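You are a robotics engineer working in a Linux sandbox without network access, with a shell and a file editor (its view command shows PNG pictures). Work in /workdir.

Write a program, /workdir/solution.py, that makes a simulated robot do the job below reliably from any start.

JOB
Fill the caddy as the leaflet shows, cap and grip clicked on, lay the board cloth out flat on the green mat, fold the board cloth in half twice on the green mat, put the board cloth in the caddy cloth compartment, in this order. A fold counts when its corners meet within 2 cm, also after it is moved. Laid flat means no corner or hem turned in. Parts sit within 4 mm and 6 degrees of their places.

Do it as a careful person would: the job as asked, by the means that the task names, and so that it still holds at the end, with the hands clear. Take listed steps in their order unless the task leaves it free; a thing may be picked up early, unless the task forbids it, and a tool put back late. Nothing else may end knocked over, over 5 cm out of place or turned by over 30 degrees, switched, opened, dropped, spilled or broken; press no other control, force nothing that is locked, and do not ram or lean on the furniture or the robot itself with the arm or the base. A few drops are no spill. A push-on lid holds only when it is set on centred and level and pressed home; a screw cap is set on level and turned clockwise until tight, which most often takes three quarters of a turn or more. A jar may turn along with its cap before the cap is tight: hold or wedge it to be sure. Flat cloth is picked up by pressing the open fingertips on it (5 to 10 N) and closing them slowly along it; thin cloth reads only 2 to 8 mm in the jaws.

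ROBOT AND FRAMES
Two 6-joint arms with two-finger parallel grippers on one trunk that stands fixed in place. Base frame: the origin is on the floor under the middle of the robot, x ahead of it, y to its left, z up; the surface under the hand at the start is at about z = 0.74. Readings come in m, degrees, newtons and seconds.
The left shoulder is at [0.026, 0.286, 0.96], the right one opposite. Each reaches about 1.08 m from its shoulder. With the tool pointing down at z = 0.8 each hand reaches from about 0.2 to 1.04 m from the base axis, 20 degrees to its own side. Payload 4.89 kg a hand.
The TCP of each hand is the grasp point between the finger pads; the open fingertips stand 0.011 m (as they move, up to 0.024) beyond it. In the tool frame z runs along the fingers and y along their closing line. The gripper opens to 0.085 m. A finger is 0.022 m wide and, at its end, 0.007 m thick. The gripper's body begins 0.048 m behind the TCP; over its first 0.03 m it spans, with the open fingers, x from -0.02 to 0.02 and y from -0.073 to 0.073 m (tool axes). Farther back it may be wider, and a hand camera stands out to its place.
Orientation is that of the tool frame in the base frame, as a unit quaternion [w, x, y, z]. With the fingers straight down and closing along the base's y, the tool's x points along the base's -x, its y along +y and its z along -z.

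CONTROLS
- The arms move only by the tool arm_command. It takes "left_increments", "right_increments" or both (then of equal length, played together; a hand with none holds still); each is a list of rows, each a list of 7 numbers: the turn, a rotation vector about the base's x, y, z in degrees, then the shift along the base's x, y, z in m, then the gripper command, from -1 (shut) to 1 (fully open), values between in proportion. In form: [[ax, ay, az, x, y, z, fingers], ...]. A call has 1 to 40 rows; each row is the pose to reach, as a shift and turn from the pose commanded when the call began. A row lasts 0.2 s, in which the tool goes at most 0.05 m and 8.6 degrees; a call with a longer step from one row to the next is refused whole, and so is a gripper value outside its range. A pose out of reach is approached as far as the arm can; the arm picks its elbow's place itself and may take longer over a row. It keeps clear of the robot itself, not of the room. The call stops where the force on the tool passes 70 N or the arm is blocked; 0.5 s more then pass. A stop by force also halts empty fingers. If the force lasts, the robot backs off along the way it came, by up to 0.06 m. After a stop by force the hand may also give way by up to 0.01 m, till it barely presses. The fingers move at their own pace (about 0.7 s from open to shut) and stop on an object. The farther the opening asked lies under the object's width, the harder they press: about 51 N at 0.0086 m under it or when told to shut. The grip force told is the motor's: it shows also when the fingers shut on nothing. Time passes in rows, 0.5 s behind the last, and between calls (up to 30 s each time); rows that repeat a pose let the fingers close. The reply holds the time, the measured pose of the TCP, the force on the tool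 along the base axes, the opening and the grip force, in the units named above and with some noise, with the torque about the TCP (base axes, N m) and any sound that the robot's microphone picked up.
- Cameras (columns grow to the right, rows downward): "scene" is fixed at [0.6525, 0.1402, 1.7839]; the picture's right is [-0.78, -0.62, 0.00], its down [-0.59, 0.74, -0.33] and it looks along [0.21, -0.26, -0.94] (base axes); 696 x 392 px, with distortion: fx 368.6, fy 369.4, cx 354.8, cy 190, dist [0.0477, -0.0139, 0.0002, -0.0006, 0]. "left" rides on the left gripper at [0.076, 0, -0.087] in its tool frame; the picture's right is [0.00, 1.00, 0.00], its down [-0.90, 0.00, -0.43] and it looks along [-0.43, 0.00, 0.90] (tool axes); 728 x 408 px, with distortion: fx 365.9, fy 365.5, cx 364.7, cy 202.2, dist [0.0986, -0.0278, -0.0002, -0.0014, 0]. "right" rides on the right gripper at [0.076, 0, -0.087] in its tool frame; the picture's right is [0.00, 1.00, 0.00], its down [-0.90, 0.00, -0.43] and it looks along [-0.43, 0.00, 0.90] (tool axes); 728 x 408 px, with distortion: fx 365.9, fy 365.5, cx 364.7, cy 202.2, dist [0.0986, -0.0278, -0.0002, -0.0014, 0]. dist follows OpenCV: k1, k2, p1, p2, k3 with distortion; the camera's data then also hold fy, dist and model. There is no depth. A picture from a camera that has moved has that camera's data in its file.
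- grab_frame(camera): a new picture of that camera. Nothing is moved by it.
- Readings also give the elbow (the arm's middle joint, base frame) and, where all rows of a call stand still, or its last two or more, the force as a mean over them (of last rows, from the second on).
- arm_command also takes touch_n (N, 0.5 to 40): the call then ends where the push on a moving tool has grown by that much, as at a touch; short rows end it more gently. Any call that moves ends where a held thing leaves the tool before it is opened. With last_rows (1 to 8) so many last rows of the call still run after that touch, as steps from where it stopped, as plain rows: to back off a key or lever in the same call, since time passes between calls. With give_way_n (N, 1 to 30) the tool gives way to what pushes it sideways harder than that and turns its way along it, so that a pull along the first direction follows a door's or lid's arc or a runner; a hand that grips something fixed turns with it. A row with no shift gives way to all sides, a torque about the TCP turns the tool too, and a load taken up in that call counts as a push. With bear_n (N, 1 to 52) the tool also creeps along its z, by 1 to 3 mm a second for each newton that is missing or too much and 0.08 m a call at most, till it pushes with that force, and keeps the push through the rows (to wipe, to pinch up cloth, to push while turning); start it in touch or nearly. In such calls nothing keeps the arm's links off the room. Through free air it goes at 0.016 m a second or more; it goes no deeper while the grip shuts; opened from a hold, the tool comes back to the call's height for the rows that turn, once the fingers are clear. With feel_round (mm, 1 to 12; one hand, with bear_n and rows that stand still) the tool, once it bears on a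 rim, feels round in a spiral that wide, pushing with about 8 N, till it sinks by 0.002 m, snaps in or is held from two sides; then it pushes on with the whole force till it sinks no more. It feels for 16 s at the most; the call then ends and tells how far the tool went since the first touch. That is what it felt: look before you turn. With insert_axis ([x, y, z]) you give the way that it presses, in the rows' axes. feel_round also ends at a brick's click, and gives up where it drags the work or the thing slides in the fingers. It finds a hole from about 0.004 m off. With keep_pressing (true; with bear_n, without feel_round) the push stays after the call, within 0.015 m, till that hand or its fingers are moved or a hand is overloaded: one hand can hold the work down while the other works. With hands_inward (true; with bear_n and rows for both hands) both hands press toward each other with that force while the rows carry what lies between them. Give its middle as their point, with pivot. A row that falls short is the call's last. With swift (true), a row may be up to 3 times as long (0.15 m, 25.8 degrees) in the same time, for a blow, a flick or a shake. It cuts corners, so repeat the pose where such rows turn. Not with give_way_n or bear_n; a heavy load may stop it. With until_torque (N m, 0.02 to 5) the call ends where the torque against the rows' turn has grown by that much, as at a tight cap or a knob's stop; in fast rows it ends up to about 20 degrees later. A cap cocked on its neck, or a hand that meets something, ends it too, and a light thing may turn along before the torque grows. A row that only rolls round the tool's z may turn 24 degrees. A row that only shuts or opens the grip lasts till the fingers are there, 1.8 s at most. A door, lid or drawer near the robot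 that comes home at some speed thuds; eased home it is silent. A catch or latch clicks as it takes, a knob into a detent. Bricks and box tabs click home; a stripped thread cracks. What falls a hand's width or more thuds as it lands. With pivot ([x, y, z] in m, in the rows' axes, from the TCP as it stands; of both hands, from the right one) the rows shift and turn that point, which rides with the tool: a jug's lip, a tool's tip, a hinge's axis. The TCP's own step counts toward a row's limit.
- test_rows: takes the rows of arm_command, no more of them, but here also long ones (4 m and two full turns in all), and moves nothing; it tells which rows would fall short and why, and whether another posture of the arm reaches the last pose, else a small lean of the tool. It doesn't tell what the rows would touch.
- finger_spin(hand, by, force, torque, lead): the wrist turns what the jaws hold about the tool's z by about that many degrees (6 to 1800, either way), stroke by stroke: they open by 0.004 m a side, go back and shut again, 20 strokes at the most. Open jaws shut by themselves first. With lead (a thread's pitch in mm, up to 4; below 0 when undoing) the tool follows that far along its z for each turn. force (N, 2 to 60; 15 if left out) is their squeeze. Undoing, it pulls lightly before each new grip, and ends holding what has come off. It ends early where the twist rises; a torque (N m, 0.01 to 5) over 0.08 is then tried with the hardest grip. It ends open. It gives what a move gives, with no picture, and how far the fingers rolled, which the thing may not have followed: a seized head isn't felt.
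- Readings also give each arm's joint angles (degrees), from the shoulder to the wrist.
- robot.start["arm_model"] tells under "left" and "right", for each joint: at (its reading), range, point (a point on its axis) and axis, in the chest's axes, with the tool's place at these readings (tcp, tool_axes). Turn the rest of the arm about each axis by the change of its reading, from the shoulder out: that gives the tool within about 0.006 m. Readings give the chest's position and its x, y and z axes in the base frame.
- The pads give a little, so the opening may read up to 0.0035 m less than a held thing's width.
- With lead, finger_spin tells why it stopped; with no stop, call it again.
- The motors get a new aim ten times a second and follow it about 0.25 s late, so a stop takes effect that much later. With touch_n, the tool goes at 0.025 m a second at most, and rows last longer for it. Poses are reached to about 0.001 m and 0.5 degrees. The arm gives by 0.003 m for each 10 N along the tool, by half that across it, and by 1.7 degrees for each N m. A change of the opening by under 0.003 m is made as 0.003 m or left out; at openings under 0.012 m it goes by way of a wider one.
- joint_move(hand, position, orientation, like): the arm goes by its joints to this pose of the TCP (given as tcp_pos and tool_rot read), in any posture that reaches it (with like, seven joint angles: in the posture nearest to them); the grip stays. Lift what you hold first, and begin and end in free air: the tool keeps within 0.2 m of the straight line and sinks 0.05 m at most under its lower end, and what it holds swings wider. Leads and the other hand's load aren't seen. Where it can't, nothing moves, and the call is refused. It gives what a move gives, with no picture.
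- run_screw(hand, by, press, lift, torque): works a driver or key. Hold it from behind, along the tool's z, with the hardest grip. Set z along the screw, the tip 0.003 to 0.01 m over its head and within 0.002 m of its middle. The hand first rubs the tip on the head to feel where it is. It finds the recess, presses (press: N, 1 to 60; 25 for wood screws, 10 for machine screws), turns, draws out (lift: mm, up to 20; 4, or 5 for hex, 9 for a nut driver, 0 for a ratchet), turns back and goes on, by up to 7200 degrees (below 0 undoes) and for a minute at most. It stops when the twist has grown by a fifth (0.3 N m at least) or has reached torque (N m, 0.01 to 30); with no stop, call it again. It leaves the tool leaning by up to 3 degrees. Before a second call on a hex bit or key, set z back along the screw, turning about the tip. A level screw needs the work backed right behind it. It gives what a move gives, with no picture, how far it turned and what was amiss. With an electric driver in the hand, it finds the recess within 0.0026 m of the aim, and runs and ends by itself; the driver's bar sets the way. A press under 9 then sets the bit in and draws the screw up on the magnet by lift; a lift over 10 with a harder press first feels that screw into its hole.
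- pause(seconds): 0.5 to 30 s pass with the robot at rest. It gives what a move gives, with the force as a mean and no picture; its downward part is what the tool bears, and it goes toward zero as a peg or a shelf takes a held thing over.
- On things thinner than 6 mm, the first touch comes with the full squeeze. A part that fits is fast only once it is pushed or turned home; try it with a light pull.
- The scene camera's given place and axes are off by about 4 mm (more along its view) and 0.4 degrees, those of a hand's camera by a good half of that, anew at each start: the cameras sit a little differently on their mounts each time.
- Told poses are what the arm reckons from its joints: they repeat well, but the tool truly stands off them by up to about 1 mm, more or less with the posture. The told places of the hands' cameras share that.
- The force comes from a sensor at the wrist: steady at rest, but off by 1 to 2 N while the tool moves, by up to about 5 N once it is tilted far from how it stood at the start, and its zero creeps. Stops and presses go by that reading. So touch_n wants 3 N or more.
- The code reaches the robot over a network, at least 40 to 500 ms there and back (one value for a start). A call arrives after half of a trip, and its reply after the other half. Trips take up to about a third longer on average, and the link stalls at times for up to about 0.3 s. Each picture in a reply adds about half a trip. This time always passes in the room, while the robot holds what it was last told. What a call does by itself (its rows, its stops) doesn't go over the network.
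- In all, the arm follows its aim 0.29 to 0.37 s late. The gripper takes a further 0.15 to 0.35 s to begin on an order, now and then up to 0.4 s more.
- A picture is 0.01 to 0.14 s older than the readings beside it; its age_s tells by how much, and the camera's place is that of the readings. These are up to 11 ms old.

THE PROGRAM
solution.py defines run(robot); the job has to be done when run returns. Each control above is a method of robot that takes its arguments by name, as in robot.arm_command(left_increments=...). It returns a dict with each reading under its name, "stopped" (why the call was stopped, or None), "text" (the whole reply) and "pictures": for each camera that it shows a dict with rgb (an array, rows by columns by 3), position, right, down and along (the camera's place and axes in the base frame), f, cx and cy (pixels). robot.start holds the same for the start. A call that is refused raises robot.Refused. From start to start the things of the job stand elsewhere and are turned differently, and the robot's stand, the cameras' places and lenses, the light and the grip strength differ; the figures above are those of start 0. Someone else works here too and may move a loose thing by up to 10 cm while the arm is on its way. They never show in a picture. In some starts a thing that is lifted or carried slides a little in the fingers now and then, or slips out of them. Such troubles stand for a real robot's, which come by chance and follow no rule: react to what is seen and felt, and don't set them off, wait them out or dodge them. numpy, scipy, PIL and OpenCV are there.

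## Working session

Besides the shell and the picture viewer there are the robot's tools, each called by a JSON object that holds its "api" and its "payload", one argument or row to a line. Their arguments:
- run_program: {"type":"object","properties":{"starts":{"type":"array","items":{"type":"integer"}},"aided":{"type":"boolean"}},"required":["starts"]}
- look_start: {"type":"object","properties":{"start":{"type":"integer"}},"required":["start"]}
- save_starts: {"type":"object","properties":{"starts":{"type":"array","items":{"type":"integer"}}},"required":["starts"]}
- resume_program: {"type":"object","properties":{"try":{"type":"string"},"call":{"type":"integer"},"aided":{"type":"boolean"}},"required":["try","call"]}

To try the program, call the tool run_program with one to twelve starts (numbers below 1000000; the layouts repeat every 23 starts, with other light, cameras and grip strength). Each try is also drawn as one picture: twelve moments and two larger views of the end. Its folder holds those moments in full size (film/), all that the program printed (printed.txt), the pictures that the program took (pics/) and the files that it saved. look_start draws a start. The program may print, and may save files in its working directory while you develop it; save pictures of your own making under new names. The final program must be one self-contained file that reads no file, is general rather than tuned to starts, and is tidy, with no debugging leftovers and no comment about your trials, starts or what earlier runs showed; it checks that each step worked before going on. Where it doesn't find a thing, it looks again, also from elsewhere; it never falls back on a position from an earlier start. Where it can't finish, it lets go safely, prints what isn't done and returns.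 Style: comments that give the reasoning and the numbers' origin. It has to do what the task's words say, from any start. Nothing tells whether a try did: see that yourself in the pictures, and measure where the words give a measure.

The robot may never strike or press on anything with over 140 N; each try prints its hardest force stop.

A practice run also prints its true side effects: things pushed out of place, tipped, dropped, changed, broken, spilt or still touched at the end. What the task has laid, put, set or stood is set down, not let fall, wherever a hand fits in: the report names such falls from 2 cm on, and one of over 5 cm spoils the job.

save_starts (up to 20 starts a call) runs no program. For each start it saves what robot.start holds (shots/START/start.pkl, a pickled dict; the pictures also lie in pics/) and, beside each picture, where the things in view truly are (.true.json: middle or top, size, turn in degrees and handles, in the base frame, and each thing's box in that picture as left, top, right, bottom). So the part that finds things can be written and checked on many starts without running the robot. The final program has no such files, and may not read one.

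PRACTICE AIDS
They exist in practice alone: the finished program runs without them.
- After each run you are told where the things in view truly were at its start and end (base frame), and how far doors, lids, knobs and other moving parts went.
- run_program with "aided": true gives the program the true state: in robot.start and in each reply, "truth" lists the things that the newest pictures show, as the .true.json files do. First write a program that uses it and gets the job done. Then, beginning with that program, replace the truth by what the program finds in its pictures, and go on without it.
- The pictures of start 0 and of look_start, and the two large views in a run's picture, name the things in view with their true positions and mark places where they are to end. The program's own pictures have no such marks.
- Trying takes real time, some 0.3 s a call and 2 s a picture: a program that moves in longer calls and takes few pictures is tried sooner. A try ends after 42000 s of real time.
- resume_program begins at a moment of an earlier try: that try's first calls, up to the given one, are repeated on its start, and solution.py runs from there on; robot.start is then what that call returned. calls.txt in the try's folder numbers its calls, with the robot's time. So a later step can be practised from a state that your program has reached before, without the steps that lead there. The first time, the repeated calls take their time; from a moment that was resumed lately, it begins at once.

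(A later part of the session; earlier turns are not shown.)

```bash
cd /workdir && cat src/c_eyes.py src/t_lib.py src/t_f.py src/t_kit.py
```

```text
# ---------------------------------------------------------------- finding things

PARK = {LEFT: (np.array([0.55, 0.55, 1.02]), tool()), RIGHT: (np.array([0.55, -0.45, 1.02]), tool())}
TABLE_EDGE = 0.585
FOUND = 0.6     # true outlines match to 0.75 or more, wrong ones to 0.5 at the most


def sight(hand, target, spin, distance):
    """The pose whose camera looks at the target from as nearly above as the arm can reach."""
    away = unit((target - BASE[hand]) * [1, 1, 0])
    for slant in range(0, 51, 5):
        swing = turn(slant * np.cross(away, UP))
        R = swing @ tool(spin, -20)     # the target shows above the fingers
        p = target + distance * swing @ UP - R @ CAMERA
        if in_reach(hand, p, R):
            break
    return p, R


def caddy_guesses(pictures, plan):
    """Its grey gives the caddy within 2 cm; the pattern of holes and dots does the rest."""
    grey = plan.votes(pictures, 'grey', TABLE + CADDY_TOP)
    smooth = plan.blur(grey, 0.002)
    marks = np.array([mark.mean(0)[:2] for mark in CADDY_MARKS])
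    between = np.vstack([marks[:8] + [0.018, 0], marks[:4] + [0, 0.016],
                         ring(0.026, 0, *BOTTLE_HOLE[:2], count=8)[:, :2]])
    shifts = np.arange(-0.024, 0.025, 0.003)
    for patch in plan.patches(grey > 0.5, 0.02, 0.025)[:2]:
        middle, along = rectangle(patch)
        for yaw in (along - 90, along + 90):
            poses = grid(shifts, shifts, np.arange(-9, 10, 1.5)) + [*middle, yaw]
            turned = rz(poses[:, 2])[:, :2, :2].transpose(0, 2, 1)
            score = (plan.read(smooth, poses[:, None, :2] + between @ turned).mean(1)
                     - plan.read(smooth, poses[:, None, :2] + marks @ turned).mean(1))
            for pose in poses[np.argsort(-score)[[0, 5, 20]]]:
                yield Thing('caddy', at(pose, TABLE + 0.001), rz(pose[2]))  # partly on the 2 mm mat


def part_guesses(name, pictures, plan):
    """Rough poses for a part, standing or lying, from where the pictures have its colour."""
    shape = SHAPES[name]
    radius, top = shape.width / 2, shape.outline[:, 2].max()
    if shape.plain:
        # Pictures from different sides agree on the colour only where the part stands.
        votes = np.mean([plan.votes(pictures, shape.colour, TABLE + z) for z in shape.plain], 0)
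        for xy in plan.peaks(plan.blur(votes, 0.6 * radius) - plan.blur(votes, 2 * radius), 6, 0.008):
            yield (Thing(name, at(xy, TABLE + RACK_FLOOR), sunk=RACK_TOP - 0.003) if name in PENS
                   else Thing(name, at(xy, TABLE)))
    mask = plan.votes(pictures, shape.colour, TABLE + (top if shape.length else radius)) > 0.5
    if shape.length:    # thin dark walls and shadows must not be taken for a piece of it
        mask = cv2.morphologyEx(np.uint8(mask), cv2.MORPH_OPEN, plan.disc(0.012))
    for patch in plan.patches(mask, 0.3 * shape.width * (shape.length or top), 0.012)[:5]:
        middle, along = rectangle(patch)
        if shape.length:
            yield Thing(name, at(middle, TABLE), rz(along))
        else:
            for R in rz([along, along + 180]) @ ry(90):
                yield Thing(name, at(middle, TABLE + radius) - R[:, 2] * top / 2, R)


def cap_first(pen, pictures):
    """A fallen pen's outline fits either way round; its white ring tells which."""
    other = pen.posed(pen.place([0, 0, pen.shape.height]), pen.R @ rx(180)).rated(pen.match, pen.views)

    def whiteness(thing):
        band = thing.place(ring(0.003, PEN_BAND, count=6))[None]
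        return sum(picture.sample(picture.project(band)).min(-1).min() for picture in pictures)

    return max(pen, other, key=whiteness)


class Eyes:
    """Keeps track of where things are. The kit is seen with the right hand's camera."""

    def __init__(self, arms):
        self.arms = arms
        self.mounts = {camera: np.zeros(6) for camera in (*HANDS, 'scene')}
        self.things = {}    # the caddy and the loose parts
        self.load = None    # what the right hand holds, in the tool's frame
        self.fixed = np.empty((0, 4))   # balls for the pens' rack and the leaflet
        self.mat = self.dots = None

    def snap(self, camera):
        arms = self.arms
        hand = (*arms.pose(camera), arms.opening(camera)) if camera in HANDS else None
        return Picture(arms.picture(camera), self.mounts[camera], hand)

    def look(self, hand, target, spin, distance):
        self.arms.travel(hand, sight(hand, target, spin, distance))
        return self.snap(hand)

    def around(self, hand, target, distance, spins=(-70, 0, 70), aside=0.):
        """Pictures of a spot from several sides, beginning with the side that is nearest."""
        if posture(hand, *self.arms.pose(hand))[1] * posture(hand, *sight(hand, target, spins[-1], distance))[1] > 0:
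            spins = spins[::-1]
        return [self.look(hand, target + at(aside * heading(spin), 0), spin, distance) for spin in spins]

    def everything(self, *skip):
        things = list(self.things.values())
        if 'caddy' in self.things:
            things += self.things['caddy'].carried()
        return [thing for thing in things if thing.name not in skip]

    def obstacles(self, *skip):
        return np.vstack([self.fixed, *(thing.balls() for thing in self.everything(*skip))])

    def fit(self, thing, pictures, freedom=STANDING, **options):
        others = list(self.things.values()) if thing.name == 'caddy' else self.everything()
        if self.load and len(pictures) == 1:
            others.append(self.load.out_of(*self.arms.pose(RIGHT)))
        return fit(thing, pictures, freedom, others, **options)

    def on_mat(self, p, margin):
        return (abs((p - self.mat.p) @ self.mat.R)[..., :2] < MAT_HALF + margin).all(-1)

    # ---- searching

    def kit_plan(self):
        return Plan([TABLE_EDGE, self.mat.p[1] - 0.9], [1.22, self.mat.p[1] + 0.25], 0.003)

    def sweep(self):
        """Overlapping pictures of the table from the mat's middle to its right end."""
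        return [self.look(RIGHT, np.array([0.87, self.mat.p[1] + y, TABLE]), spin, 0.39) for y, spin in
                [(-0.68, 90), (-0.5, 90), (-0.32, 90), (-0.14, 90), (-0.14, -90), (-0.42, -90)]]

    def search(self, name, pictures, plan, also=(), reaches=(10, 6, 3, 2.5)):
        """The pose that explains the pictures best, or None."""
        if name == 'caddy':
            contents = self.things[name].contents if name in self.things else ()
            guesses = [Thing(name, guess.p, guess.R, contents=contents) for guess in caddy_guesses(pictures, plan)]
        else:
            taken = [thing.balls() for thing in self.everything(name, 'caddy')]
            guesses = [guess for guess in part_guesses(name, pictures, plan)
                       if all(room_between(guess.balls(), balls) > -0.012 for balls in taken)] + [*also]

        def worth(thing):
            return thing.match * min(thing.views / 1.2, 1) ** 0.5

        fits = sorted((self.fit(guess, pictures, STANDING if guess.upright else LYING, reaches=reaches)
                       for guess in guesses), key=worth)
        if fits and name != 'caddy' and worth(fits[-1]) < 0.8:     # it may lean on something
            # On the caddy's wall, that lifts its middle by 0.02 and tips it by 20 degrees.
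            leaning = [self.fit(guess.moved(np.array([0, 0, 0.02 * abs(way), *(20 * way * guess.across)])),
                                pictures, ANY_WAY, reaches=(14, 10, 6, 4, 3, 2.5))
                       for guess in fits[-3:] for way in (0, -1, 1)]
            fits += [thing for thing in sorted(leaning, key=worth) if worth(thing) > worth(fits[-1]) + 0.12]
        dbg('  search', name, ['%.2f/%.1f' % (f.match, f.views) for f in fits[::-1][:4]], fits[-1].p if fits else None, fits[-1].R[2, 2] if fits else None)  #DBG
        if not fits or worth(fits[-1]) < FOUND:
            return None
        best = fits[-1]
        return cap_first(best, pictures) if name in PENS and not best.upright else best

    def find(self, name, also=()):
        """Look for a thing where it was, then all over the kit's side of the table."""
        found = None
        if name in self.things:
            spot = self.things[name].place([0, 0.1, 0] if name == 'caddy' else [0, 0, 0])
            pictures = self.around(RIGHT, at(spot, TABLE + 0.02), 0.36, aside=0.06)
            found = self.search(name, pictures, self.kit_plan(), also)
        found = found or self.search(name, self.sweep(), self.kit_plan(), also)
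        if not found:
            raise Trouble(f'the {name} is nowhere to be seen')
        self.things[name] = found
        self.audit(name)  #DBG
        return found

    def check(self, name, picture):
        """Whether the picture has a thing about where it was; if so, its place is brought up to date."""
        before = self.things[name]
        now = self.fit(before, [picture], reaches=(10, 6, 3, 2.5))
        dbg('  check', name, 'match %.2f views %.2f' % (now.match, now.views), ((now.p - before.p) * 1000).round(1), '%.1f' % wrap(now.yaw - before.yaw))  #DBG
        if now.views < (2.5 if name == 'caddy' else 0.3):
            return True     # too little of it is in view to say otherwise
        if now.match >= FOUND:
            self.things[name] = now
        self.audit(name)  #DBG
        return now.match >= FOUND

    def audit(self, name, thing=None, tag='audit'):  #DBG
        thing = thing or self.things[name]; key = {'caddy': 'caddy', 'pad': 'pad', 'grip': 'grip', 'bottle': 'bottle', 'cap': 'cap'}.get(name, 'pen')  #DBG
        c = thing.place([0, 0, 0.018 if name == 'caddy' else 0.0115 if name == 'pad' else thing.shape.height / 2])  #DBG
        t = min((t for t in self.arms.truth or () if t['name'].endswith(key) and 'centre' in t), key=lambda t: norm(t['centre'] - c), default=None)  #DBG
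        if t: e = c - t['centre']; dbg('   ', tag, name, 'err', (e * 1000).round(1), 'tilt', t['tilt'], 'yaw %.1f' % wrap(thing.yaw - t['yaw'], 180) if key in ('caddy', 'pad', 'grip') else '', 'BAD' if norm(e) > 0.003 else '')  #DBG

    # ---- the first look

    def find_mat(self, scene):
        plan = Plan([TABLE_EDGE, -0.5], [1.2, 0.8], 0.003)
        patches = plan.patches(plan.votes([scene], 'mat', MAT_Z) > 0.5, 0.03, 0.01)
        if not patches:
            raise Trouble('the mat is nowhere to be seen')
        # The caddy may hide much of its right side, so the guess goes by the left and far edges.
        corner = np.percentile(patches[0], 99.5, axis=0)
        self.mat = fit(Thing('mat', at(corner - MAT_HALF, MAT_Z)), [scene], STANDING)

    def find_leaflet(self, scene):
        """Its print gives the line on which the leaflet stands; from there it leans back by 35 degrees."""
        plan = Plan(self.mat.p[:2] + [MAT_HALF[0] + 0.01, -0.7], [1.3, self.mat.p[1] + 0.4], 0.004)
        for thing in self.everything():
            balls = thing.balls()[:, None]
            scene.cover(scene.free, np.vstack(balls[..., :3] + (balls[..., 3:] + 0.015) * ring(1, 0, count=8)))
        ink = plan.votes([scene], 'ink', TABLE)
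        for patch in plan.patches(cv2.dilate(ink, plan.disc(0.035)), 0.03, 0.01)[:1]:
            xy = patch[plan.read(ink, patch) > 0]
            # Of the lines that touch the print from in front, the foot is the nearest to its middle.
            R = min(rz(np.arange(-20, 21)), key=lambda R: -np.percentile((xy - xy.mean(0)) @ R[:2, 0], 1))
            depth, along = (xy @ R[:2, :2]).T
            foot = np.percentile(depth, 1) - 0.015
            span = along[depth < foot + 0.11]
            y, z = grid(np.arange(span.min() - 0.02, span.max() + 0.03, 0.03), np.arange(0.01, 0.27, 0.03)).T
            centres = np.c_[foot + 0.02 + 0.7 * z, y, TABLE + z] @ R.T
            self.fixed = np.vstack([self.fixed, np.c_[centres, np.full(len(z), 0.02)]])

    def read_dots(self, pictures):
        """Which pen goes into which hole."""
        spots = self.things['caddy'].place(DOTS)[None]
        votes = np.array([sum(looks(SHAPES[pen].colour, picture.sample(picture.project(spots)))[0]
                              & (picture.sample(picture.project(spots), picture.free)[0] > 0)
                              for picture in pictures) for pen in PENS])
        self.dots = [PENS[k] for k in linear_sum_assignment(-votes.T)[1]]

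    def survey(self):
        self.arms.go(PARK, hold=1)
        scene = self.snap('scene')
        self.find_mat(scene)
        pictures, plan = self.sweep(), self.kit_plan()
        caddy = self.search('caddy', pictures, plan, reaches=(10, 6, 5)) or self.find('caddy')
        # Close-ups of the holes from three sides tell how the camera sits on its mount.
        pictures += self.around(RIGHT, caddy.place([0, 0.11, CADDY_TOP]), 0.25, (-90, 0, 90))
        self.things['caddy'] = fit(caddy, pictures, STANDING, reaches=(8, 5, 3, 2.5, 2.5), calibrate=True)
        self.read_dots(pictures)
        # Things of a colour of their own come first; they then rule out wrong guesses for the others.
        parts = ('grip', *PENS[1:], 'pad', 'bottle', PENS[0], 'cap')
        for name in parts:
            found = self.search(name, pictures, plan)
            if found:
                self.things[name] = found
        for name in parts:
            self.things[name] = self.fit(self.things[name], pictures) if name in self.things else self.find(name)
        feet = np.array([self.things[pen].p[:2] for pen in PENS])
        middle, along = rectangle(feet)
        reach = norm(feet - middle).max() + 0.009
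        rack = [[*(middle + t * heading(along)), TABLE + 0.015, 0.019] for t in np.linspace(-reach, reach, 13)]
        self.fixed = np.array(rack)
        self.find_leaflet(scene)
def tips(xyz, R, gap=0.):
    return np.array(xyz, float) - tip(gap) * R[:, 2], R
def tipof(arms, h): return arms.pos(h) + tip(0) * arms.rot(h)[:, 2]
def true_cloth(arms, tag='', cam='scene'):
    arms.picture(cam); t = [t for t in arms.truth if t['name'] == 'board cloth'][0]; C = np.array(t['own_corners'])
    dbg(tag, C.round(4).tolist(), t['lies_open'], t['top_z'], 'sides', norm(C - np.roll(C, 1, 0)).round(3), 'spread %.4f' % max(norm(a - b) for a in C for b in C), loud=True)
    return C
def orange_outline(eyes, hand, c, dist=0.3, spin=-90, half=0.22):
    eyes.arms.gap[hand] = OPEN
    P = eyes.look(hand, at(c, 0.74), spin, dist); plan = Plan(np.array(c[:2]) - half, np.array(c[:2]) + half, 0.001)
    m = plan.votes([P], 'orange', 0.745) > 0.5
    cs = max(cv2.findContours(np.uint8(m), cv2.RETR_EXTERNAL, cv2.CHAIN_APPROX_NONE)[0], key=cv2.contourArea)[:, 0]
    return plan.xy[cs[:, 1], cs[:, 0]]
def drag(arms, pts, Rs, by, force, gap=0., step=0.008):
    for h in pts: arms.gap[h] = gap
    arms.go({h: [tips(at(pts[h], 0.83), Rs[h], gap), tips(at(pts[h], 0.765), Rs[h], gap)] for h in pts})
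    for h in pts: arms.move(h, tips(at(pts[h], 0.735), Rs[h], gap), touch_n=4)
    p0 = {h: tipof(arms, h) for h in pts}
    arms.go({h: (arms.pos(h) + by[h], None) for h in pts}, step=step, hold=2, bear_n=force, insert_axis=[0, 0, -1])
    print('dragged', [(h, (tipof(arms, h) - p0[h]).round(4).tolist(), arms.force(h).tolist()) for h in pts], arms.last['time'])
    arms.go({h: (arms.pos(h) + [0, 0, 0.08], None) for h in pts})
class Pair:
    """Both hands as one rigid body, about the middle between their fingertips."""
    def __init__(s, arms, R0=None):
        s.arms = arms; T = {h: tipof(arms, h) for h in HANDS}; s.m = (T[LEFT] + T[RIGHT]) / 2
        s.T = {h: T[h] - s.m for h in HANDS}; s.R = R0 or {h: arms.rot(h) for h in HANDS}
    def pose(s, h, x, y, z, tilt=0, spin=0):
        M = ry(-tilt) @ rz(spin); return tips(np.array([x, y, z]) + M @ s.T[h], M @ s.R[h])
    def go(s, stops, **kw): return s.arms.go({h: [s.pose(h, *q) for q in stops] for h in HANDS}, **kw)
def release(arms, by, gap, n=5, hands=HANDS):
    arms.send({h: [(arms.pos(h) + np.array(by) * min(k, n) / n, arms.rot(h)) for k in range(1, n + 3)] for h in hands}, {h: [gap * min(k, n) / n for k in range(1, n + 3)] for h in hands})
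def edge(R, gap, xy, z):
    s = np.sign(-R[2, 0]) if abs(R[2, 0]) > 0.02 else 0
    return (at(xy, z) - tip(gap) * R[:, 2] - s * 0.011 * R[:, 0], R)
def init(robot):
    arms = Arms(robot)
    for h in HANDS: arms.gap[h] = arms.opening(h) if arms.opening(h) > 0.012 else 0
    return arms, Eyes(arms)
def spine(O):
    y = (O[:, 1].max() + O[:, 1].min()) / 2
    return O[abs(O[:, 1] - y) < 0.02, 0].min(), y
def run(robot):
    arms, eyes = init(robot); L, H = HANDS
    x, y = 0.696, -0.049; G = 0.04; inside = 0.028; T = 5; R = ry(-T) @ tool(90)
    arms.gap[H] = G; xm = x + inside - G / 2
    arms.go({L: [PARK[L], PARK[L]], H: [tips([xm, -0.2, 0.9], R, G), tips([xm, y, 0.85], R, G)]})
    arms.move(H, tips([xm, y, 0.76], R, G), hold=1); arms.move(H, tips([xm, y, 0.735], R, G), touch_n=4)
    n = 7
    arms.send({H: [(arms.pos(H) + [(G + 0.004) / 2 * min(k, n) / n, 0, 0], R) for k in range(1, n + 3)]}, {H: [G * (1 - min(k, n) / n) for k in range(1, n + 3)]}, bear_n=8, insert_axis=[0, 0, -1])
    print(arms.opening(H), tipof(arms, H)); true_cloth(arms, 'pinched', H)
    p = arms.pos(H); arms.move(H, (p + [0, 0, 0.004], R), (p + [0.55 - x, -0.11, 0.002], R), step=0.012, hold=1); true_cloth(arms, 'pulled', H)
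    release(arms, [-0.015, 0, 0], 0.04, hands=[H]); arms.shift(H, [0, 0, 0.1])
    O = orange_outline(eyes, H, [0.64, -0.12], 0.3, 90); x, y = spine(O); print(x, y, O.min(0), O.max(0)); true_cloth(arms, 'edge')
def run(robot):
    arms = Arms(robot); eyes = Eyes(arms); kit = Kit(arms, eyes)
    try:
        eyes.survey(); kit.fill(); kit.park_caddy()
        print('DONE')
    except Trouble as e:
        print('TROUBLE', e)
    arms.move(RIGHT, PARK[RIGHT])
```

```bash
cd /workdir && cat src/d_kit.py
```

```text
# ---------------------------------------------------------------- filling the caddy

CLEAR_Z = TABLE + 0.155   # the pens, tallest on the table, reach up 0.14
UNDER = {'grip': 'pad', 'cap': 'bottle'}    # what clicks onto what
AMPLE = 0.012             # room beyond this is not worth a more awkward pose


def choose(hand, P, R, cost, gap, balls, load=None, between=np.empty((0, 4))):
    """The best of these hand poses, and a straight way from it up above everything.

    `load` is a held Thing in the tool's frame, `between` the balls of what is to come between
    the jaws. Returns (index, way up, room) or None.
    """
    index = np.flatnonzero(in_reach(hand, P, R) & (lowest(P, R, gap) > TABLE + 0.0015))
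    if not len(index):
        return None
    balls = balls[norm(balls[:, :2] - P[:, :2].mean(0)) < 0.3]
    index = index[np.argsort(cost[index])][:4000]
    room = np.concatenate([clearance(hand, P[part], R[part], gap, balls)
                           for part in np.array_split(index, len(index) // 400 + 1)])

    def price(k, room):
        return cost[k] + 8000 * np.maximum(AMPLE - room, 0)

    best = None
    slants = grid([0, -0.015, -0.035, -0.06, -0.1], [0, -0.03, 0.03, -0.08, 0.08])
    shares = np.linspace(0.12, 1, 8)
    for j in np.argsort(price(index, room))[:40]:
        k = index[j]
        if best and price(k, room[j]) >= best[0]:
            break
        carried = np.empty((0, 4))
        if load is not None:
            carried = load.out_of(P[k], R[k]).balls()
        bottom = min([lowest(P[k], R[k], gap), *(carried[:, 2] - carried[:, 3])])
        for slant in slants:
            way = at(slant, max(CLEAR_Z - bottom, 0.03))
            path, same = P[k] + shares[:, None] * way, np.repeat(R[k][None], len(shares), 0)
            if not in_reach(hand, path, same).all():
                continue
            free = min(room[j], clearance(hand, path, same, gap, balls).min(),
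                       clearance(hand, path, same, gap, between).min() * 2)
            if load is not None:
                free = min(free, *(0.006 + room_between(carried + [*(share * way), 0], balls)
                                   for share in shares[1:]))
            total = price(k, free) + 60 * norm(slant)
            if best is None or total < best[0]:
                best = (total, k, way, free)
    return best[1:] if best else None


class Slipped(Exception):
    """The part is no longer in the jaws."""


class Kit:
    """Puts the parts into the caddy with the right hand."""

    def __init__(self, arms, eyes):
        self.arms, self.eyes = arms, eyes
        self.things = eyes.things

    def travel(self, pose, gap):
        """Go to a pose above everything, from another such pose."""
        self.arms.gap[RIGHT] = gap
        self.arms.travel(RIGHT, pose)

    def carry(self, *poses, **options):
        """Move with the load, and make sure that it is still there."""
        arms, load = self.arms, self.eyes.load
        done = arms.move(RIGHT, *poses, **options)
        self.things[load.name] = load.out_of(*arms.pose(RIGHT))
        # The jaws are asked to go 7 mm under its width, and only get there without it.
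        if arms.opening(RIGHT) < load.shape.width - 0.005 or 'left the tool' in arms.last['text']:
            raise Slipped
        return done

    def rise(self):
        """Open a little, and go straight up until the hand is above everything."""
        arms = self.arms
        self.eyes.load = None
        arms.grip({RIGHT: min(arms.gap[RIGHT] + 0.017, OPEN)}, hold=1)
        p, R = arms.pose(RIGHT)
        found = choose(RIGHT, p[None], R[None], np.zeros(1), arms.gap[RIGHT], self.eyes.fixed)
        arms.move(RIGHT, (p + (found[1] if found else [-0.05, 0, 0.15]), R), step=0.03)

    # ---- taking

    def grasps(self, part):
        """Hand poses that take a part, their costs, the opening, and which hold it squarely."""
        shape = part.shape
        if shape.length:
            # The jaws close across a box; it comes round to them if they are a little askew.
            spin, lean, roll, flip, back = grid(
                np.arange(-30, 31, 6), np.arange(-54, 55, 3), [0, -8, 8], [0, 180], [0, 0.02, -0.02, 0.035, -0.035]).T
            gap, cost = shape.width + 0.022, abs(spin) + 300 * abs(back) + 0.3 * abs(lean)
            square = (spin == 0) & (roll == 0) & (back == 0)
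        else:
            spin, lean, roll, flip = grid(
                np.arange(-180, 180, 5), np.arange(0, 61, 3), [0, -8, 8, -16, 16], [0, 180]).T
            # What has fallen over is taken half way between, so that the hand can stand it up.
            gap, cost = shape.width + 0.014, 0.3 * abs(lean - (0 if part.upright else 42))
            square, back = (roll == 0) & (part.upright or bool(shape.grip_z)), 0 * spin
        R = tool(spin, lean, roll) @ rz(flip)
        # The pads' middle, 5 mm beyond the TCP, goes on the part's axis.
        P = -0.005 * R[:, :, 2] * [1, 1, 0] + back[:, None] * [1, 0, 0]
        if shape.grip_z:
            P[:, 2] = shape.grip_z
        else:
            # Low parts are held by their upper part, so that the fingers clear their seat.
            slope = tip(shape.width) * R[:, 2, 2] - 0.011 * abs(R[:, 2, 0])
            P[:, 2] = np.where(square & (abs(lean) < 25), 0.0065, 0.003) - slope + gap / 2 * abs(R[:, 2, 1])
        P, R = part.place(P), part.R @ R
        if not part.upright:
            floor = part.place(shape.outline)[:, 2].min()
            P[:, 2] += np.maximum(floor + 0.002 - lowest(P, R, shape.width), 0)
            cost = cost + 100 * abs(R[:, 2, 1])     # both fingers have to get down beside it
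        return P, R, cost + abs(roll) + 15 * ~square + 0.02 * abs(posture(RIGHT, P, R)[1]), gap, square

    def plan_take(self, part):
        """The hand's pose and opening, its way up, the room it has, and if it holds squarely."""
        P, R, cost, gap, square = self.grasps(part)
        if part.name in PENS:
            cost = cost + 30 * (R[:, 2, 2] < -0.97)   # a lean of 14 degrees reaches every hole
        balls = self.eyes.obstacles(part.name)
        found = choose(RIGHT, P, R, cost, gap, balls, between=part.balls())
        if found is None:
            return None
        k = found[0]
        found = choose(RIGHT, P[[k]], R[[k]], cost[[k]], gap, balls, part.into(P[k], R[k]), part.balls()) or found
        return P[k], R[k], gap, found[1], found[2], square[k]

    def approach(self, name):
        """Bring the open hand to just above a part, looking twice that it is still there."""
        arms, eyes = self.arms, self.eyes
        for _ in range(5):
            part = self.things[name]
            plan = self.plan_take(part)
            if plan is None or plan[4] < 0.001:
                raise Trouble(f'there is no room to take the {name}')
            p, R, gap, way, room, square = plan
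            dbg('take', name, part.p, 'lean %.0f' % np.degrees(np.arccos(-R[2, 2])), 'roll %.0f' % posture(RIGHT, p, R)[1], way, room, square)  #DBG
            self.travel((p + way, R), gap)
            grasp = (p - part.middle, R)
            for share in (0.3, None):
                seen = eyes.check(name, eyes.snap(RIGHT))
                now = self.things[name]
                if not seen or norm(now.p - part.p) > 0.006:
                    break
                swing = rz(wrap(now.yaw - part.yaw) if part.shape.length else 0)
                p, R = now.middle + swing @ grasp[0], swing @ grasp[1]
                if share is None:
                    return p, R, way, square
                arms.move(RIGHT, (p + share * way, R), step=0.035, hold=1)
            dbg('MOVED', name, seen, loud=True)  #DBG
            arms.move(RIGHT, (p + way, R))
            if not seen:
                eyes.find(name)
        raise Trouble(f'the {name} does not keep still')

    def take(self, name):
        """Grip a part and lift it clear. True if it sits squarely in the jaws."""
        arms = self.arms
        p, R, way, square = self.approach(name)
        part = self.things[name]
        arms.move(RIGHT, (p + 0.02 * unit(way), R), step=0.03)
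        arms.move(RIGHT, (p, R), touch_n=6)
        dbg('  at', arms.pos(RIGHT) - p, arms.force(RIGHT))  #DBG
        if norm(arms.pos(RIGHT) - p) > 0.004:
            raise Slipped   # a finger has landed on something
        arms.grip({RIGHT: part.shape.width - 0.007}, rows=2, hold=2)
        dbg('  held', arms.opening(RIGHT), arms.last['right_grasp_force'], arms.force(RIGHT), arms.pos(RIGHT) - p)  #DBG
        p, R = arms.pose(RIGHT)
        self.eyes.load = load = Thing(name, part.p, part.R).into(p, R)
        if abs(arms.opening(RIGHT) - part.shape.width + 0.001) > 0.004:
            raise Slipped
        load.p[1] -= load.middle[1] if square else 0    # the jaws have centred it
        first = 0.032 if part.sunk > 0.02 else 0.004    # straight up out of a hole
        self.carry((p + first * UP, R), (p + way, R), step=0.03)
        return square

    def check_load(self, picture):
        """Allow for a part that has slid down in the jaws. False if it has come askew."""
        pose = self.arms.pose(RIGHT)
        held = self.eyes.load.out_of(*pose)
        now = max((fit(held.moved(np.array([0, 0, -slid, 0, 0, 0])), [picture], IN_HAND)
                   for slid in (0, 0.004, 0.009)), key=lambda thing: round(thing.match, 1))
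        dbg('  load', held.name, 'match %.2f views %.2f' % (now.match, now.views), ((now.p - held.p) * 1000).round(1))  #DBG
        self.eyes.audit(held.name, held, 'inhand')  #DBG
        if now.match >= FOUND and abs(now.p[2] - held.p[2]) > 0.003:
            self.eyes.load = now.into(*pose)
        return now.match >= 0.5 or now.views < 0.1

    # ---- putting

    def plan_put(self, goal, skip=()):
        """The hand pose that holds the load at its goal, and the way down to it."""
        load = self.eyes.load
        turns = np.array([0., 180.]) if load.shape.length else np.arange(0., 360., 5)
        R = goal.R @ rz(turns) @ load.R.T
        P = goal.p - R @ load.p
        cost = 0.05 * abs(posture(RIGHT, P, R)[1] - posture(RIGHT, *self.arms.pose(RIGHT))[1])
        balls = self.eyes.obstacles(load.name, *skip)
        found = choose(RIGHT, P, R, cost, load.shape.width + 0.01, balls, load)
        if found is None or found[2] < 0.002:
            return None
        return P[found[0]], R[found[0]], found[1]

    def let_go(self, way):
        arms = self.arms
        arms.grip({RIGHT: self.eyes.load.shape.width + 0.01}, hold=1)
        self.eyes.load = None
        p = arms.pos(RIGHT)
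        arms.move(RIGHT, (p + 0.015 * UP, None), (p + way, None), step=0.03, hold=1)

    def free_spot(self, name):
        spots = grid(np.arange(0.66, 0.87, 0.02), self.eyes.mat.p[1] - np.arange(0.2, 0.8, 0.02), [TABLE])
        balls = self.eyes.obstacles(name)
        free = (norm(spots[:, None, :2] - balls[:, :2]) - balls[:, 3]).min(1)
        caddy = self.things['caddy']
        free[(abs((spots - caddy.p) @ caddy.R)[:, :2] < CADDY_HALF).all(1)] = 0
        free[self.eyes.on_mat(spots, 0.07)] = 0
        return spots[np.argmax(np.minimum(free, 0.13) - 0.05 * norm(spots - [0.78, -0.4, TABLE]))]

    def set_down(self):
        """Stand the held part on a free spot nearby, to take it again more squarely."""
        load = self.eyes.load
        goal = Thing(load.name, self.free_spot(load.name), rz(load.out_of(*self.arms.pose(RIGHT)).yaw))
        plan = self.plan_put(goal)
        if plan is None:
            raise Trouble(f'there is no room to set the {load.name} down')
        p, R, way = plan
        self.carry((p + way, R))
        self.carry((p + 0.025 * UP, R), step=0.035)
        self.carry((p - 0.01 * UP, R), touch_n=3)
        dbg('  set down', load.name, goal.p, self.arms.pos(RIGHT) - p)  #DBG
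        self.let_go(way)
        self.things[load.name] = goal

    def seat(self, name):
        """Where a part belongs, and how deep it sinks on its way there."""
        caddy = self.things['caddy']
        level = rz(caddy.yaw)
        if name in UNDER:
            under = next(thing for thing in caddy.carried() if thing.name == UNDER[name])
            height, depth = (0.0145, 0.009) if name == 'grip' else (0.091, 0.025)
            return Thing(name, under.p + height * UP, rz(under.yaw)), depth
        spot = (RECESS if name == 'pad' else BOTTLE_HOLE if name == 'bottle'
                else PEN_HOLES[self.eyes.dots.index(name)])
        depth = CADDY_TOP - spot[2]
        return Thing(name, caddy.place(at(spot, CADDY_TOP)) - depth * UP, level, sunk=depth + 0.002), depth

    def press(self):
        """Bear straight down, harder and harder, until a snap is heard; it may take 45 N."""
        arms = self.arms
        for force in (20, 36, 52):
            if not self.snapped():
                arms.send({RIGHT: [arms.pose(RIGHT)] * 6}, bear_n=force, insert_axis=[0, 0, -1])
                dbg('  press', force, arms.pos(RIGHT), arms.force(RIGHT), arms.opening(RIGHT))  #DBG

    def snapped(self):
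        """A part snaps as it goes home, and pops if it is pulled off again."""
        return self.arms.heard.rfind('snap') > self.arms.heard.rfind('pop')

    def press_on_top(self, name):
        """Press a part home with the shut fingertips, for want of a snap while it was held."""
        arms, part = self.arms, self.things[name]
        R = arms.rot(RIGHT)
        p = part.place([0, 0, part.shape.height]) - tip(0) * R[:, 2]
        self.travel((at(p, max(p[2] + 0.03, arms.pos(RIGHT)[2])), R), 0)
        arms.move(RIGHT, (p + 0.015 * UP, R))
        arms.move(RIGHT, (p - 0.006 * UP, R), touch_n=6)
        self.press()
        arms.travel(RIGHT, (at(p, CLEAR_Z + 0.03), R))
        arms.grip({RIGHT: OPEN})

    def insert(self):
        """Put the held part into its seat. False if the hand cannot get there as it holds it."""
        arms, eyes = self.arms, self.eyes
        name = eyes.load.name
        skip = ('caddy', UNDER.get(name))
        for _ in range(4):
            plan = self.plan_put(self.seat(name)[0], skip)
            if plan is None:
                return False
            p, R, way = plan
            dbg('put', name, p, 'roll %.0f' % posture(RIGHT, p, R)[1], way)  #DBG
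            caddy = self.things['caddy']
            aside = -0.04 * caddy.R[:, 1] if eyes.load.shape.length else 0   # a box would hide the holes
            self.carry((p + way + aside, R), hold=1)
            picture = eyes.snap(RIGHT)
            if not self.check_load(picture):
                return False
            if not eyes.check('caddy', picture):
                eyes.find('caddy')
            elif norm(self.things['caddy'].p - caddy.p) < 0.006:
                # A second look from close by leaves the least of the camera's error.
                goal, depth = self.seat(name)
                above = min((R for R in self.turned_like(goal, R)), key=lambda Q: norm(turn_of(Q @ R.T)))
                p, R = goal.p - above @ eyes.load.p, above
                self.carry((p + way, R), (p + (depth + 0.025) * UP, R), step=0.03, hold=1)
                if eyes.check('caddy', eyes.snap(RIGHT)) and norm(self.seat(name)[0].p - goal.p) < 0.004:
                    break
                self.carry((p + way, R))
                eyes.find('caddy')
            dbg('MOVED caddy', loud=True)  #DBG
        else:
            raise Trouble('the caddy does not keep still')
        goal, depth = self.seat(name)
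        p = goal.p - R @ eyes.load.p
        arms.heard = ''
        self.carry((p + (depth + 0.008) * UP, R), step=0.02)
        self.carry((p - 0.004 * UP, R), touch_n=4, hold=1)
        dbg('  touch', name, arms.pos(RIGHT) - p, arms.force(RIGHT))  #DBG
        high = arms.pos(RIGHT)[2] - p[2]
        if name == 'pad' and high > 0.002:
            self.tap_round(p, R, high)
        elif high > max(0.004, min(depth - 0.004, 0.007)):   # it stands on a rim
            arms.send({RIGHT: [arms.pose(RIGHT)] * 3}, bear_n=8, feel_round=3, insert_axis=[0, 0, -1])
            dbg('  felt', name, arms.pos(RIGHT) - p, arms.force(RIGHT), arms.opening(RIGHT))  #DBG
        if name in UNDER:
            arms.grip({RIGHT: 0}, hold=1)   # the hardest grip, or the jaws slide down the part
            self.press()
            dbg('  CLICK', name, self.snapped(), arms.pos(RIGHT) - p, loud=not self.snapped())  #DBG
        else:
            arms.shift(RIGHT, arms.force(RIGHT) * 0.0003)   # the arm gives 0.3 mm a newton
        self.let_go(way)
        self.things[name] = goal
        return True

    def tap_round(self, p, R, high):
        """Try the pad a little to each side until it sinks; felt round, it would drag the caddy.

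        The recess is 5 mm deep and leaves it 1 to 1.2 mm a side.
        """
        sides = grid([0, -1, 1], [0, -1, 1])[[1, 2, 3, 6, 4, 5, 7, 8]]
        for side in [*(0.0015 * sides), *(0.003 * sides[:4]), (0, 0)]:
            q = p + self.things['caddy'].R @ at(side, 0)
            self.carry((at(self.arms.pos(RIGHT), p[2] + high + 0.003), R), (q + (high + 0.003) * UP, R))
            self.carry((q - 0.004 * UP, R), touch_n=4, hold=1)
            dbg('  tap', side, self.arms.pos(RIGHT) - p, loud=True)  #DBG
            if self.arms.pos(RIGHT)[2] - p[2] < high - 0.0025:
                break

    def turned_like(self, goal, R):
        """The hand's orientations near R that hold the load as its goal lies."""
        load = self.eyes.load
        return goal.R @ rz([0, 180]) @ load.R.T if load.shape.length else [R]

    def in_place(self, name):
        """Whether a part sits in its seat; from then on the caddy carries it."""
        part, goal, caddy = self.things[name], self.seat(name)[0], self.things['caddy']
        askew = abs(wrap(part.yaw - goal.yaw, 180)) if part.shape.length else 0
        # All but the pad are held to a millimetre by their holes, if they are in them at all.
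        if norm(part.p - goal.p) > (0.003 if name == 'pad' else 0.007) or part.R[2, 2] < np.cos(np.radians(5)) or askew > 5:
            return False
        if name in UNDER and not self.snapped():
            dbg('NO SNAP', name, loud=True)  #DBG
            self.press_on_top(name)
            if not self.snapped():
                raise Trouble(f'the {name} does not click on')
        del self.things[name]
        caddy.contents = (*caddy.contents, goal.into(caddy.p, caddy.R))
        return True

    def fit(self, name):
        eyes = self.eyes
        self.arms.heard = ''
        for _ in range(7):
            try:
                if not (self.take(name) and self.insert()):
                    self.set_down()
                    continue
                picture = eyes.snap(RIGHT)
                if eyes.check(name, picture) and eyes.check('caddy', picture) and self.in_place(name):
                    return
                dbg('NOT IN PLACE', name, loud=True)  #DBG
            except Slipped:
                dbg('SLIPPED', name, self.arms.last['time'], self.arms.pos(RIGHT), loud=True)  #DBG
                self.rise()
            eyes.find(name, also=[self.seat(name)[0]])
            dbg('   found', name, self.things[name].p, self.things[name].R[2, 2], loud=True)  #DBG
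            if self.in_place(name):
                return
        raise Trouble(f'the {name} is not in its place')

    # ---- the caddy

    def slide_caddy(self, stops):
        """Hold the compartment's wall and slide the caddy through these (x, y, yaw)."""
        arms, eyes, caddy = self.arms, self.eyes, self.things['caddy']
        holds = [(caddy.place([x, y, 0.037]), spin) for x, y, spin in
                 [(-0.1025, -0.02, 90), (0.1025, -0.02, 90), (-0.1025, -0.09, 90), (0.1025, -0.09, 90),
                  (0, -0.1535, 0)]]
        P = np.array([p for p, _ in holds for _ in range(14)])
        R = np.array([tool(caddy.yaw + spin + flip, lean) for _, spin in holds
                      for flip in (0, 180) for lean in (0, -10, 10, -20, 20, -30, 30)])
        cost = 100 * (1 + R[:, 2, 2]) + 30 * norm(P - caddy.p)
        poses, start = [], np.array([*caddy.p[:2], caddy.yaw])
        for stop in stops:
            stop = np.array([*stop[:2], start[2] + wrap(stop[2] - start[2])])
            count = int(max(norm(stop[:2] - start[:2]) / 0.02, abs(stop[2] - start[2]) / 6)) + 1
            poses += [start + (stop - start) * k / count for k in range(1, count + 1)]
            start = stop
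        moved = [(at(s, caddy.p[2]) + (P - caddy.p) @ rz(s[2] - caddy.yaw).T, rz(s[2] - caddy.yaw) @ R)
                 for s in poses]
        rolls = np.array([posture(RIGHT, *pose)[1] for pose in [(P, R), *moved]])
        fine = np.all([in_reach(RIGHT, *pose) for pose in moved], 0) & (abs(np.diff(rolls, axis=0)).max(0) < 90)
        found = fine.any() and choose(RIGHT, P[fine], R[fine], cost[fine], 0.03, eyes.obstacles('caddy'))
        if not found:
            raise Trouble('there is no hold on the caddy')
        k, way = np.flatnonzero(fine)[found[0]], found[1]
        self.travel((P[k] + way, R[k]), 0.03)
        arms.move(RIGHT, (P[k] + 0.03 * UP, R[k]), step=0.035)
        held = arms.move(RIGHT, (P[k], R[k]), touch_n=6)
        if held:
            arms.grip({RIGHT: 0}, rows=2, hold=2)
            dbg('wall', arms.opening(RIGHT), arms.force(RIGHT), arms.pos(RIGHT) - P[k])  #DBG
            # The wall is 5 mm thick, and pulls sideways only if it is not where it was seen.
            held = 0.002 < arms.opening(RIGHT) < 0.007
        if held:
            arms.send({RIGHT: [(p[k], r[k]) for p, r in moved + moved[-1:]]})
            dbg('slid', arms.force(RIGHT), arms.torque(RIGHT))  #DBG
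            self.things['caddy'] = caddy.into(P[k], R[k]).out_of(*arms.pose(RIGHT))
        arms.grip({RIGHT: 0.03}, hold=1)
        p = arms.pos(RIGHT)
        arms.move(RIGHT, (p + 0.03 * UP, None), (p + [-0.02, 0, 0.155], None))
        self.see_caddy()

    def see_caddy(self):
        """Look at the block from the compartment's side, where the pens hide least of it."""
        caddy = self.things['caddy']
        self.arms.gap[RIGHT] = OPEN
        picture = self.eyes.look(RIGHT, caddy.place([0, 0.12, CADDY_TOP]), np.clip(wrap(caddy.yaw + 90), -90, 90), 0.3)
        if not self.eyes.check('caddy', picture):
            self.eyes.find('caddy')

    def draw_caddy_near(self):
        """Slide the caddy, past the loose parts, until an upright hand reaches its block."""
        caddy = self.things['caddy']
        others = self.eyes.obstacles('caddy', *(thing.name for thing in caddy.contents))
        now = min(room_between(caddy.balls(), others), 0.012) - 0.002
        best = None
        for by in grid(np.arange(-0.16, 0.01, 0.02), np.arange(-0.1, 0.11, 0.02), [0]):
            far = [norm((caddy.place(spot) + by - BASE[RIGHT])[:2]) - limit for spot, limit in
                   [(RECESS, 0.87), (BOTTLE_HOLE, 0.87), (PEN_HOLES[0], 0.935), (PEN_HOLES[3], 0.935)]]
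            cost = norm(by) + 10 * max(0, *far)
            # Its middle stays well on the table.
            if caddy.p[0] + by[0] > 0.7 and (best is None or cost < best[0]) and all(
                    room_between(caddy.balls() + [*(by * share), 0], others) > now
                    for share in (0.25, 0.5, 0.75, 1)):
                best = (cost, by)
        if best and norm(best[1]) > 0.005:
            self.slide_caddy([(*(caddy.p + best[1])[:2], caddy.yaw)])

    def fill(self):
        self.draw_caddy_near()
        order = ['pad', 'grip', 'bottle', 'cap', *self.eyes.dots]
        while order:
            name = order[0]
            plan = self.plan_take(self.things[name])
            if plan is None or plan[4] < 0.004:
                # Pens that box a part in have to go first.
                name = min((pen for pen in order if pen in PENS), default=name,
                           key=lambda pen: norm(self.things[pen].p - self.things[name].p))
                dbg('boxed in', order[0], loud=True)  #DBG
            self.fit(name)
            order.remove(name)

    def park_caddy(self):
        """Slide the caddy off the mat and turn its compartment toward the robot."""
        y = self.eyes.mat.p[1]
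        goal, free = (0.755, y - 0.295, -90), (0.73, y - 0.365)     # there it can turn without touching
        for _ in range(5):
            caddy = self.things['caddy']
            off = wrap(goal[2] - caddy.yaw)
            if norm(caddy.p[:2] - goal[:2]) < 0.008 and abs(off) < 2.5:
                return
            yaw = caddy.yaw + np.clip(off, -100, 100)   # the wrist cannot follow a half turn
            stops = [(free[0], caddy.p[1], caddy.yaw), (*free, caddy.yaw), (*free, yaw)] if abs(off) > 6 else [
                (goal[0], caddy.p[1], yaw)]
            self.slide_caddy(stops + [goal] * int(abs(off) <= 100))
        raise Trouble('the caddy is not off the mat')
```

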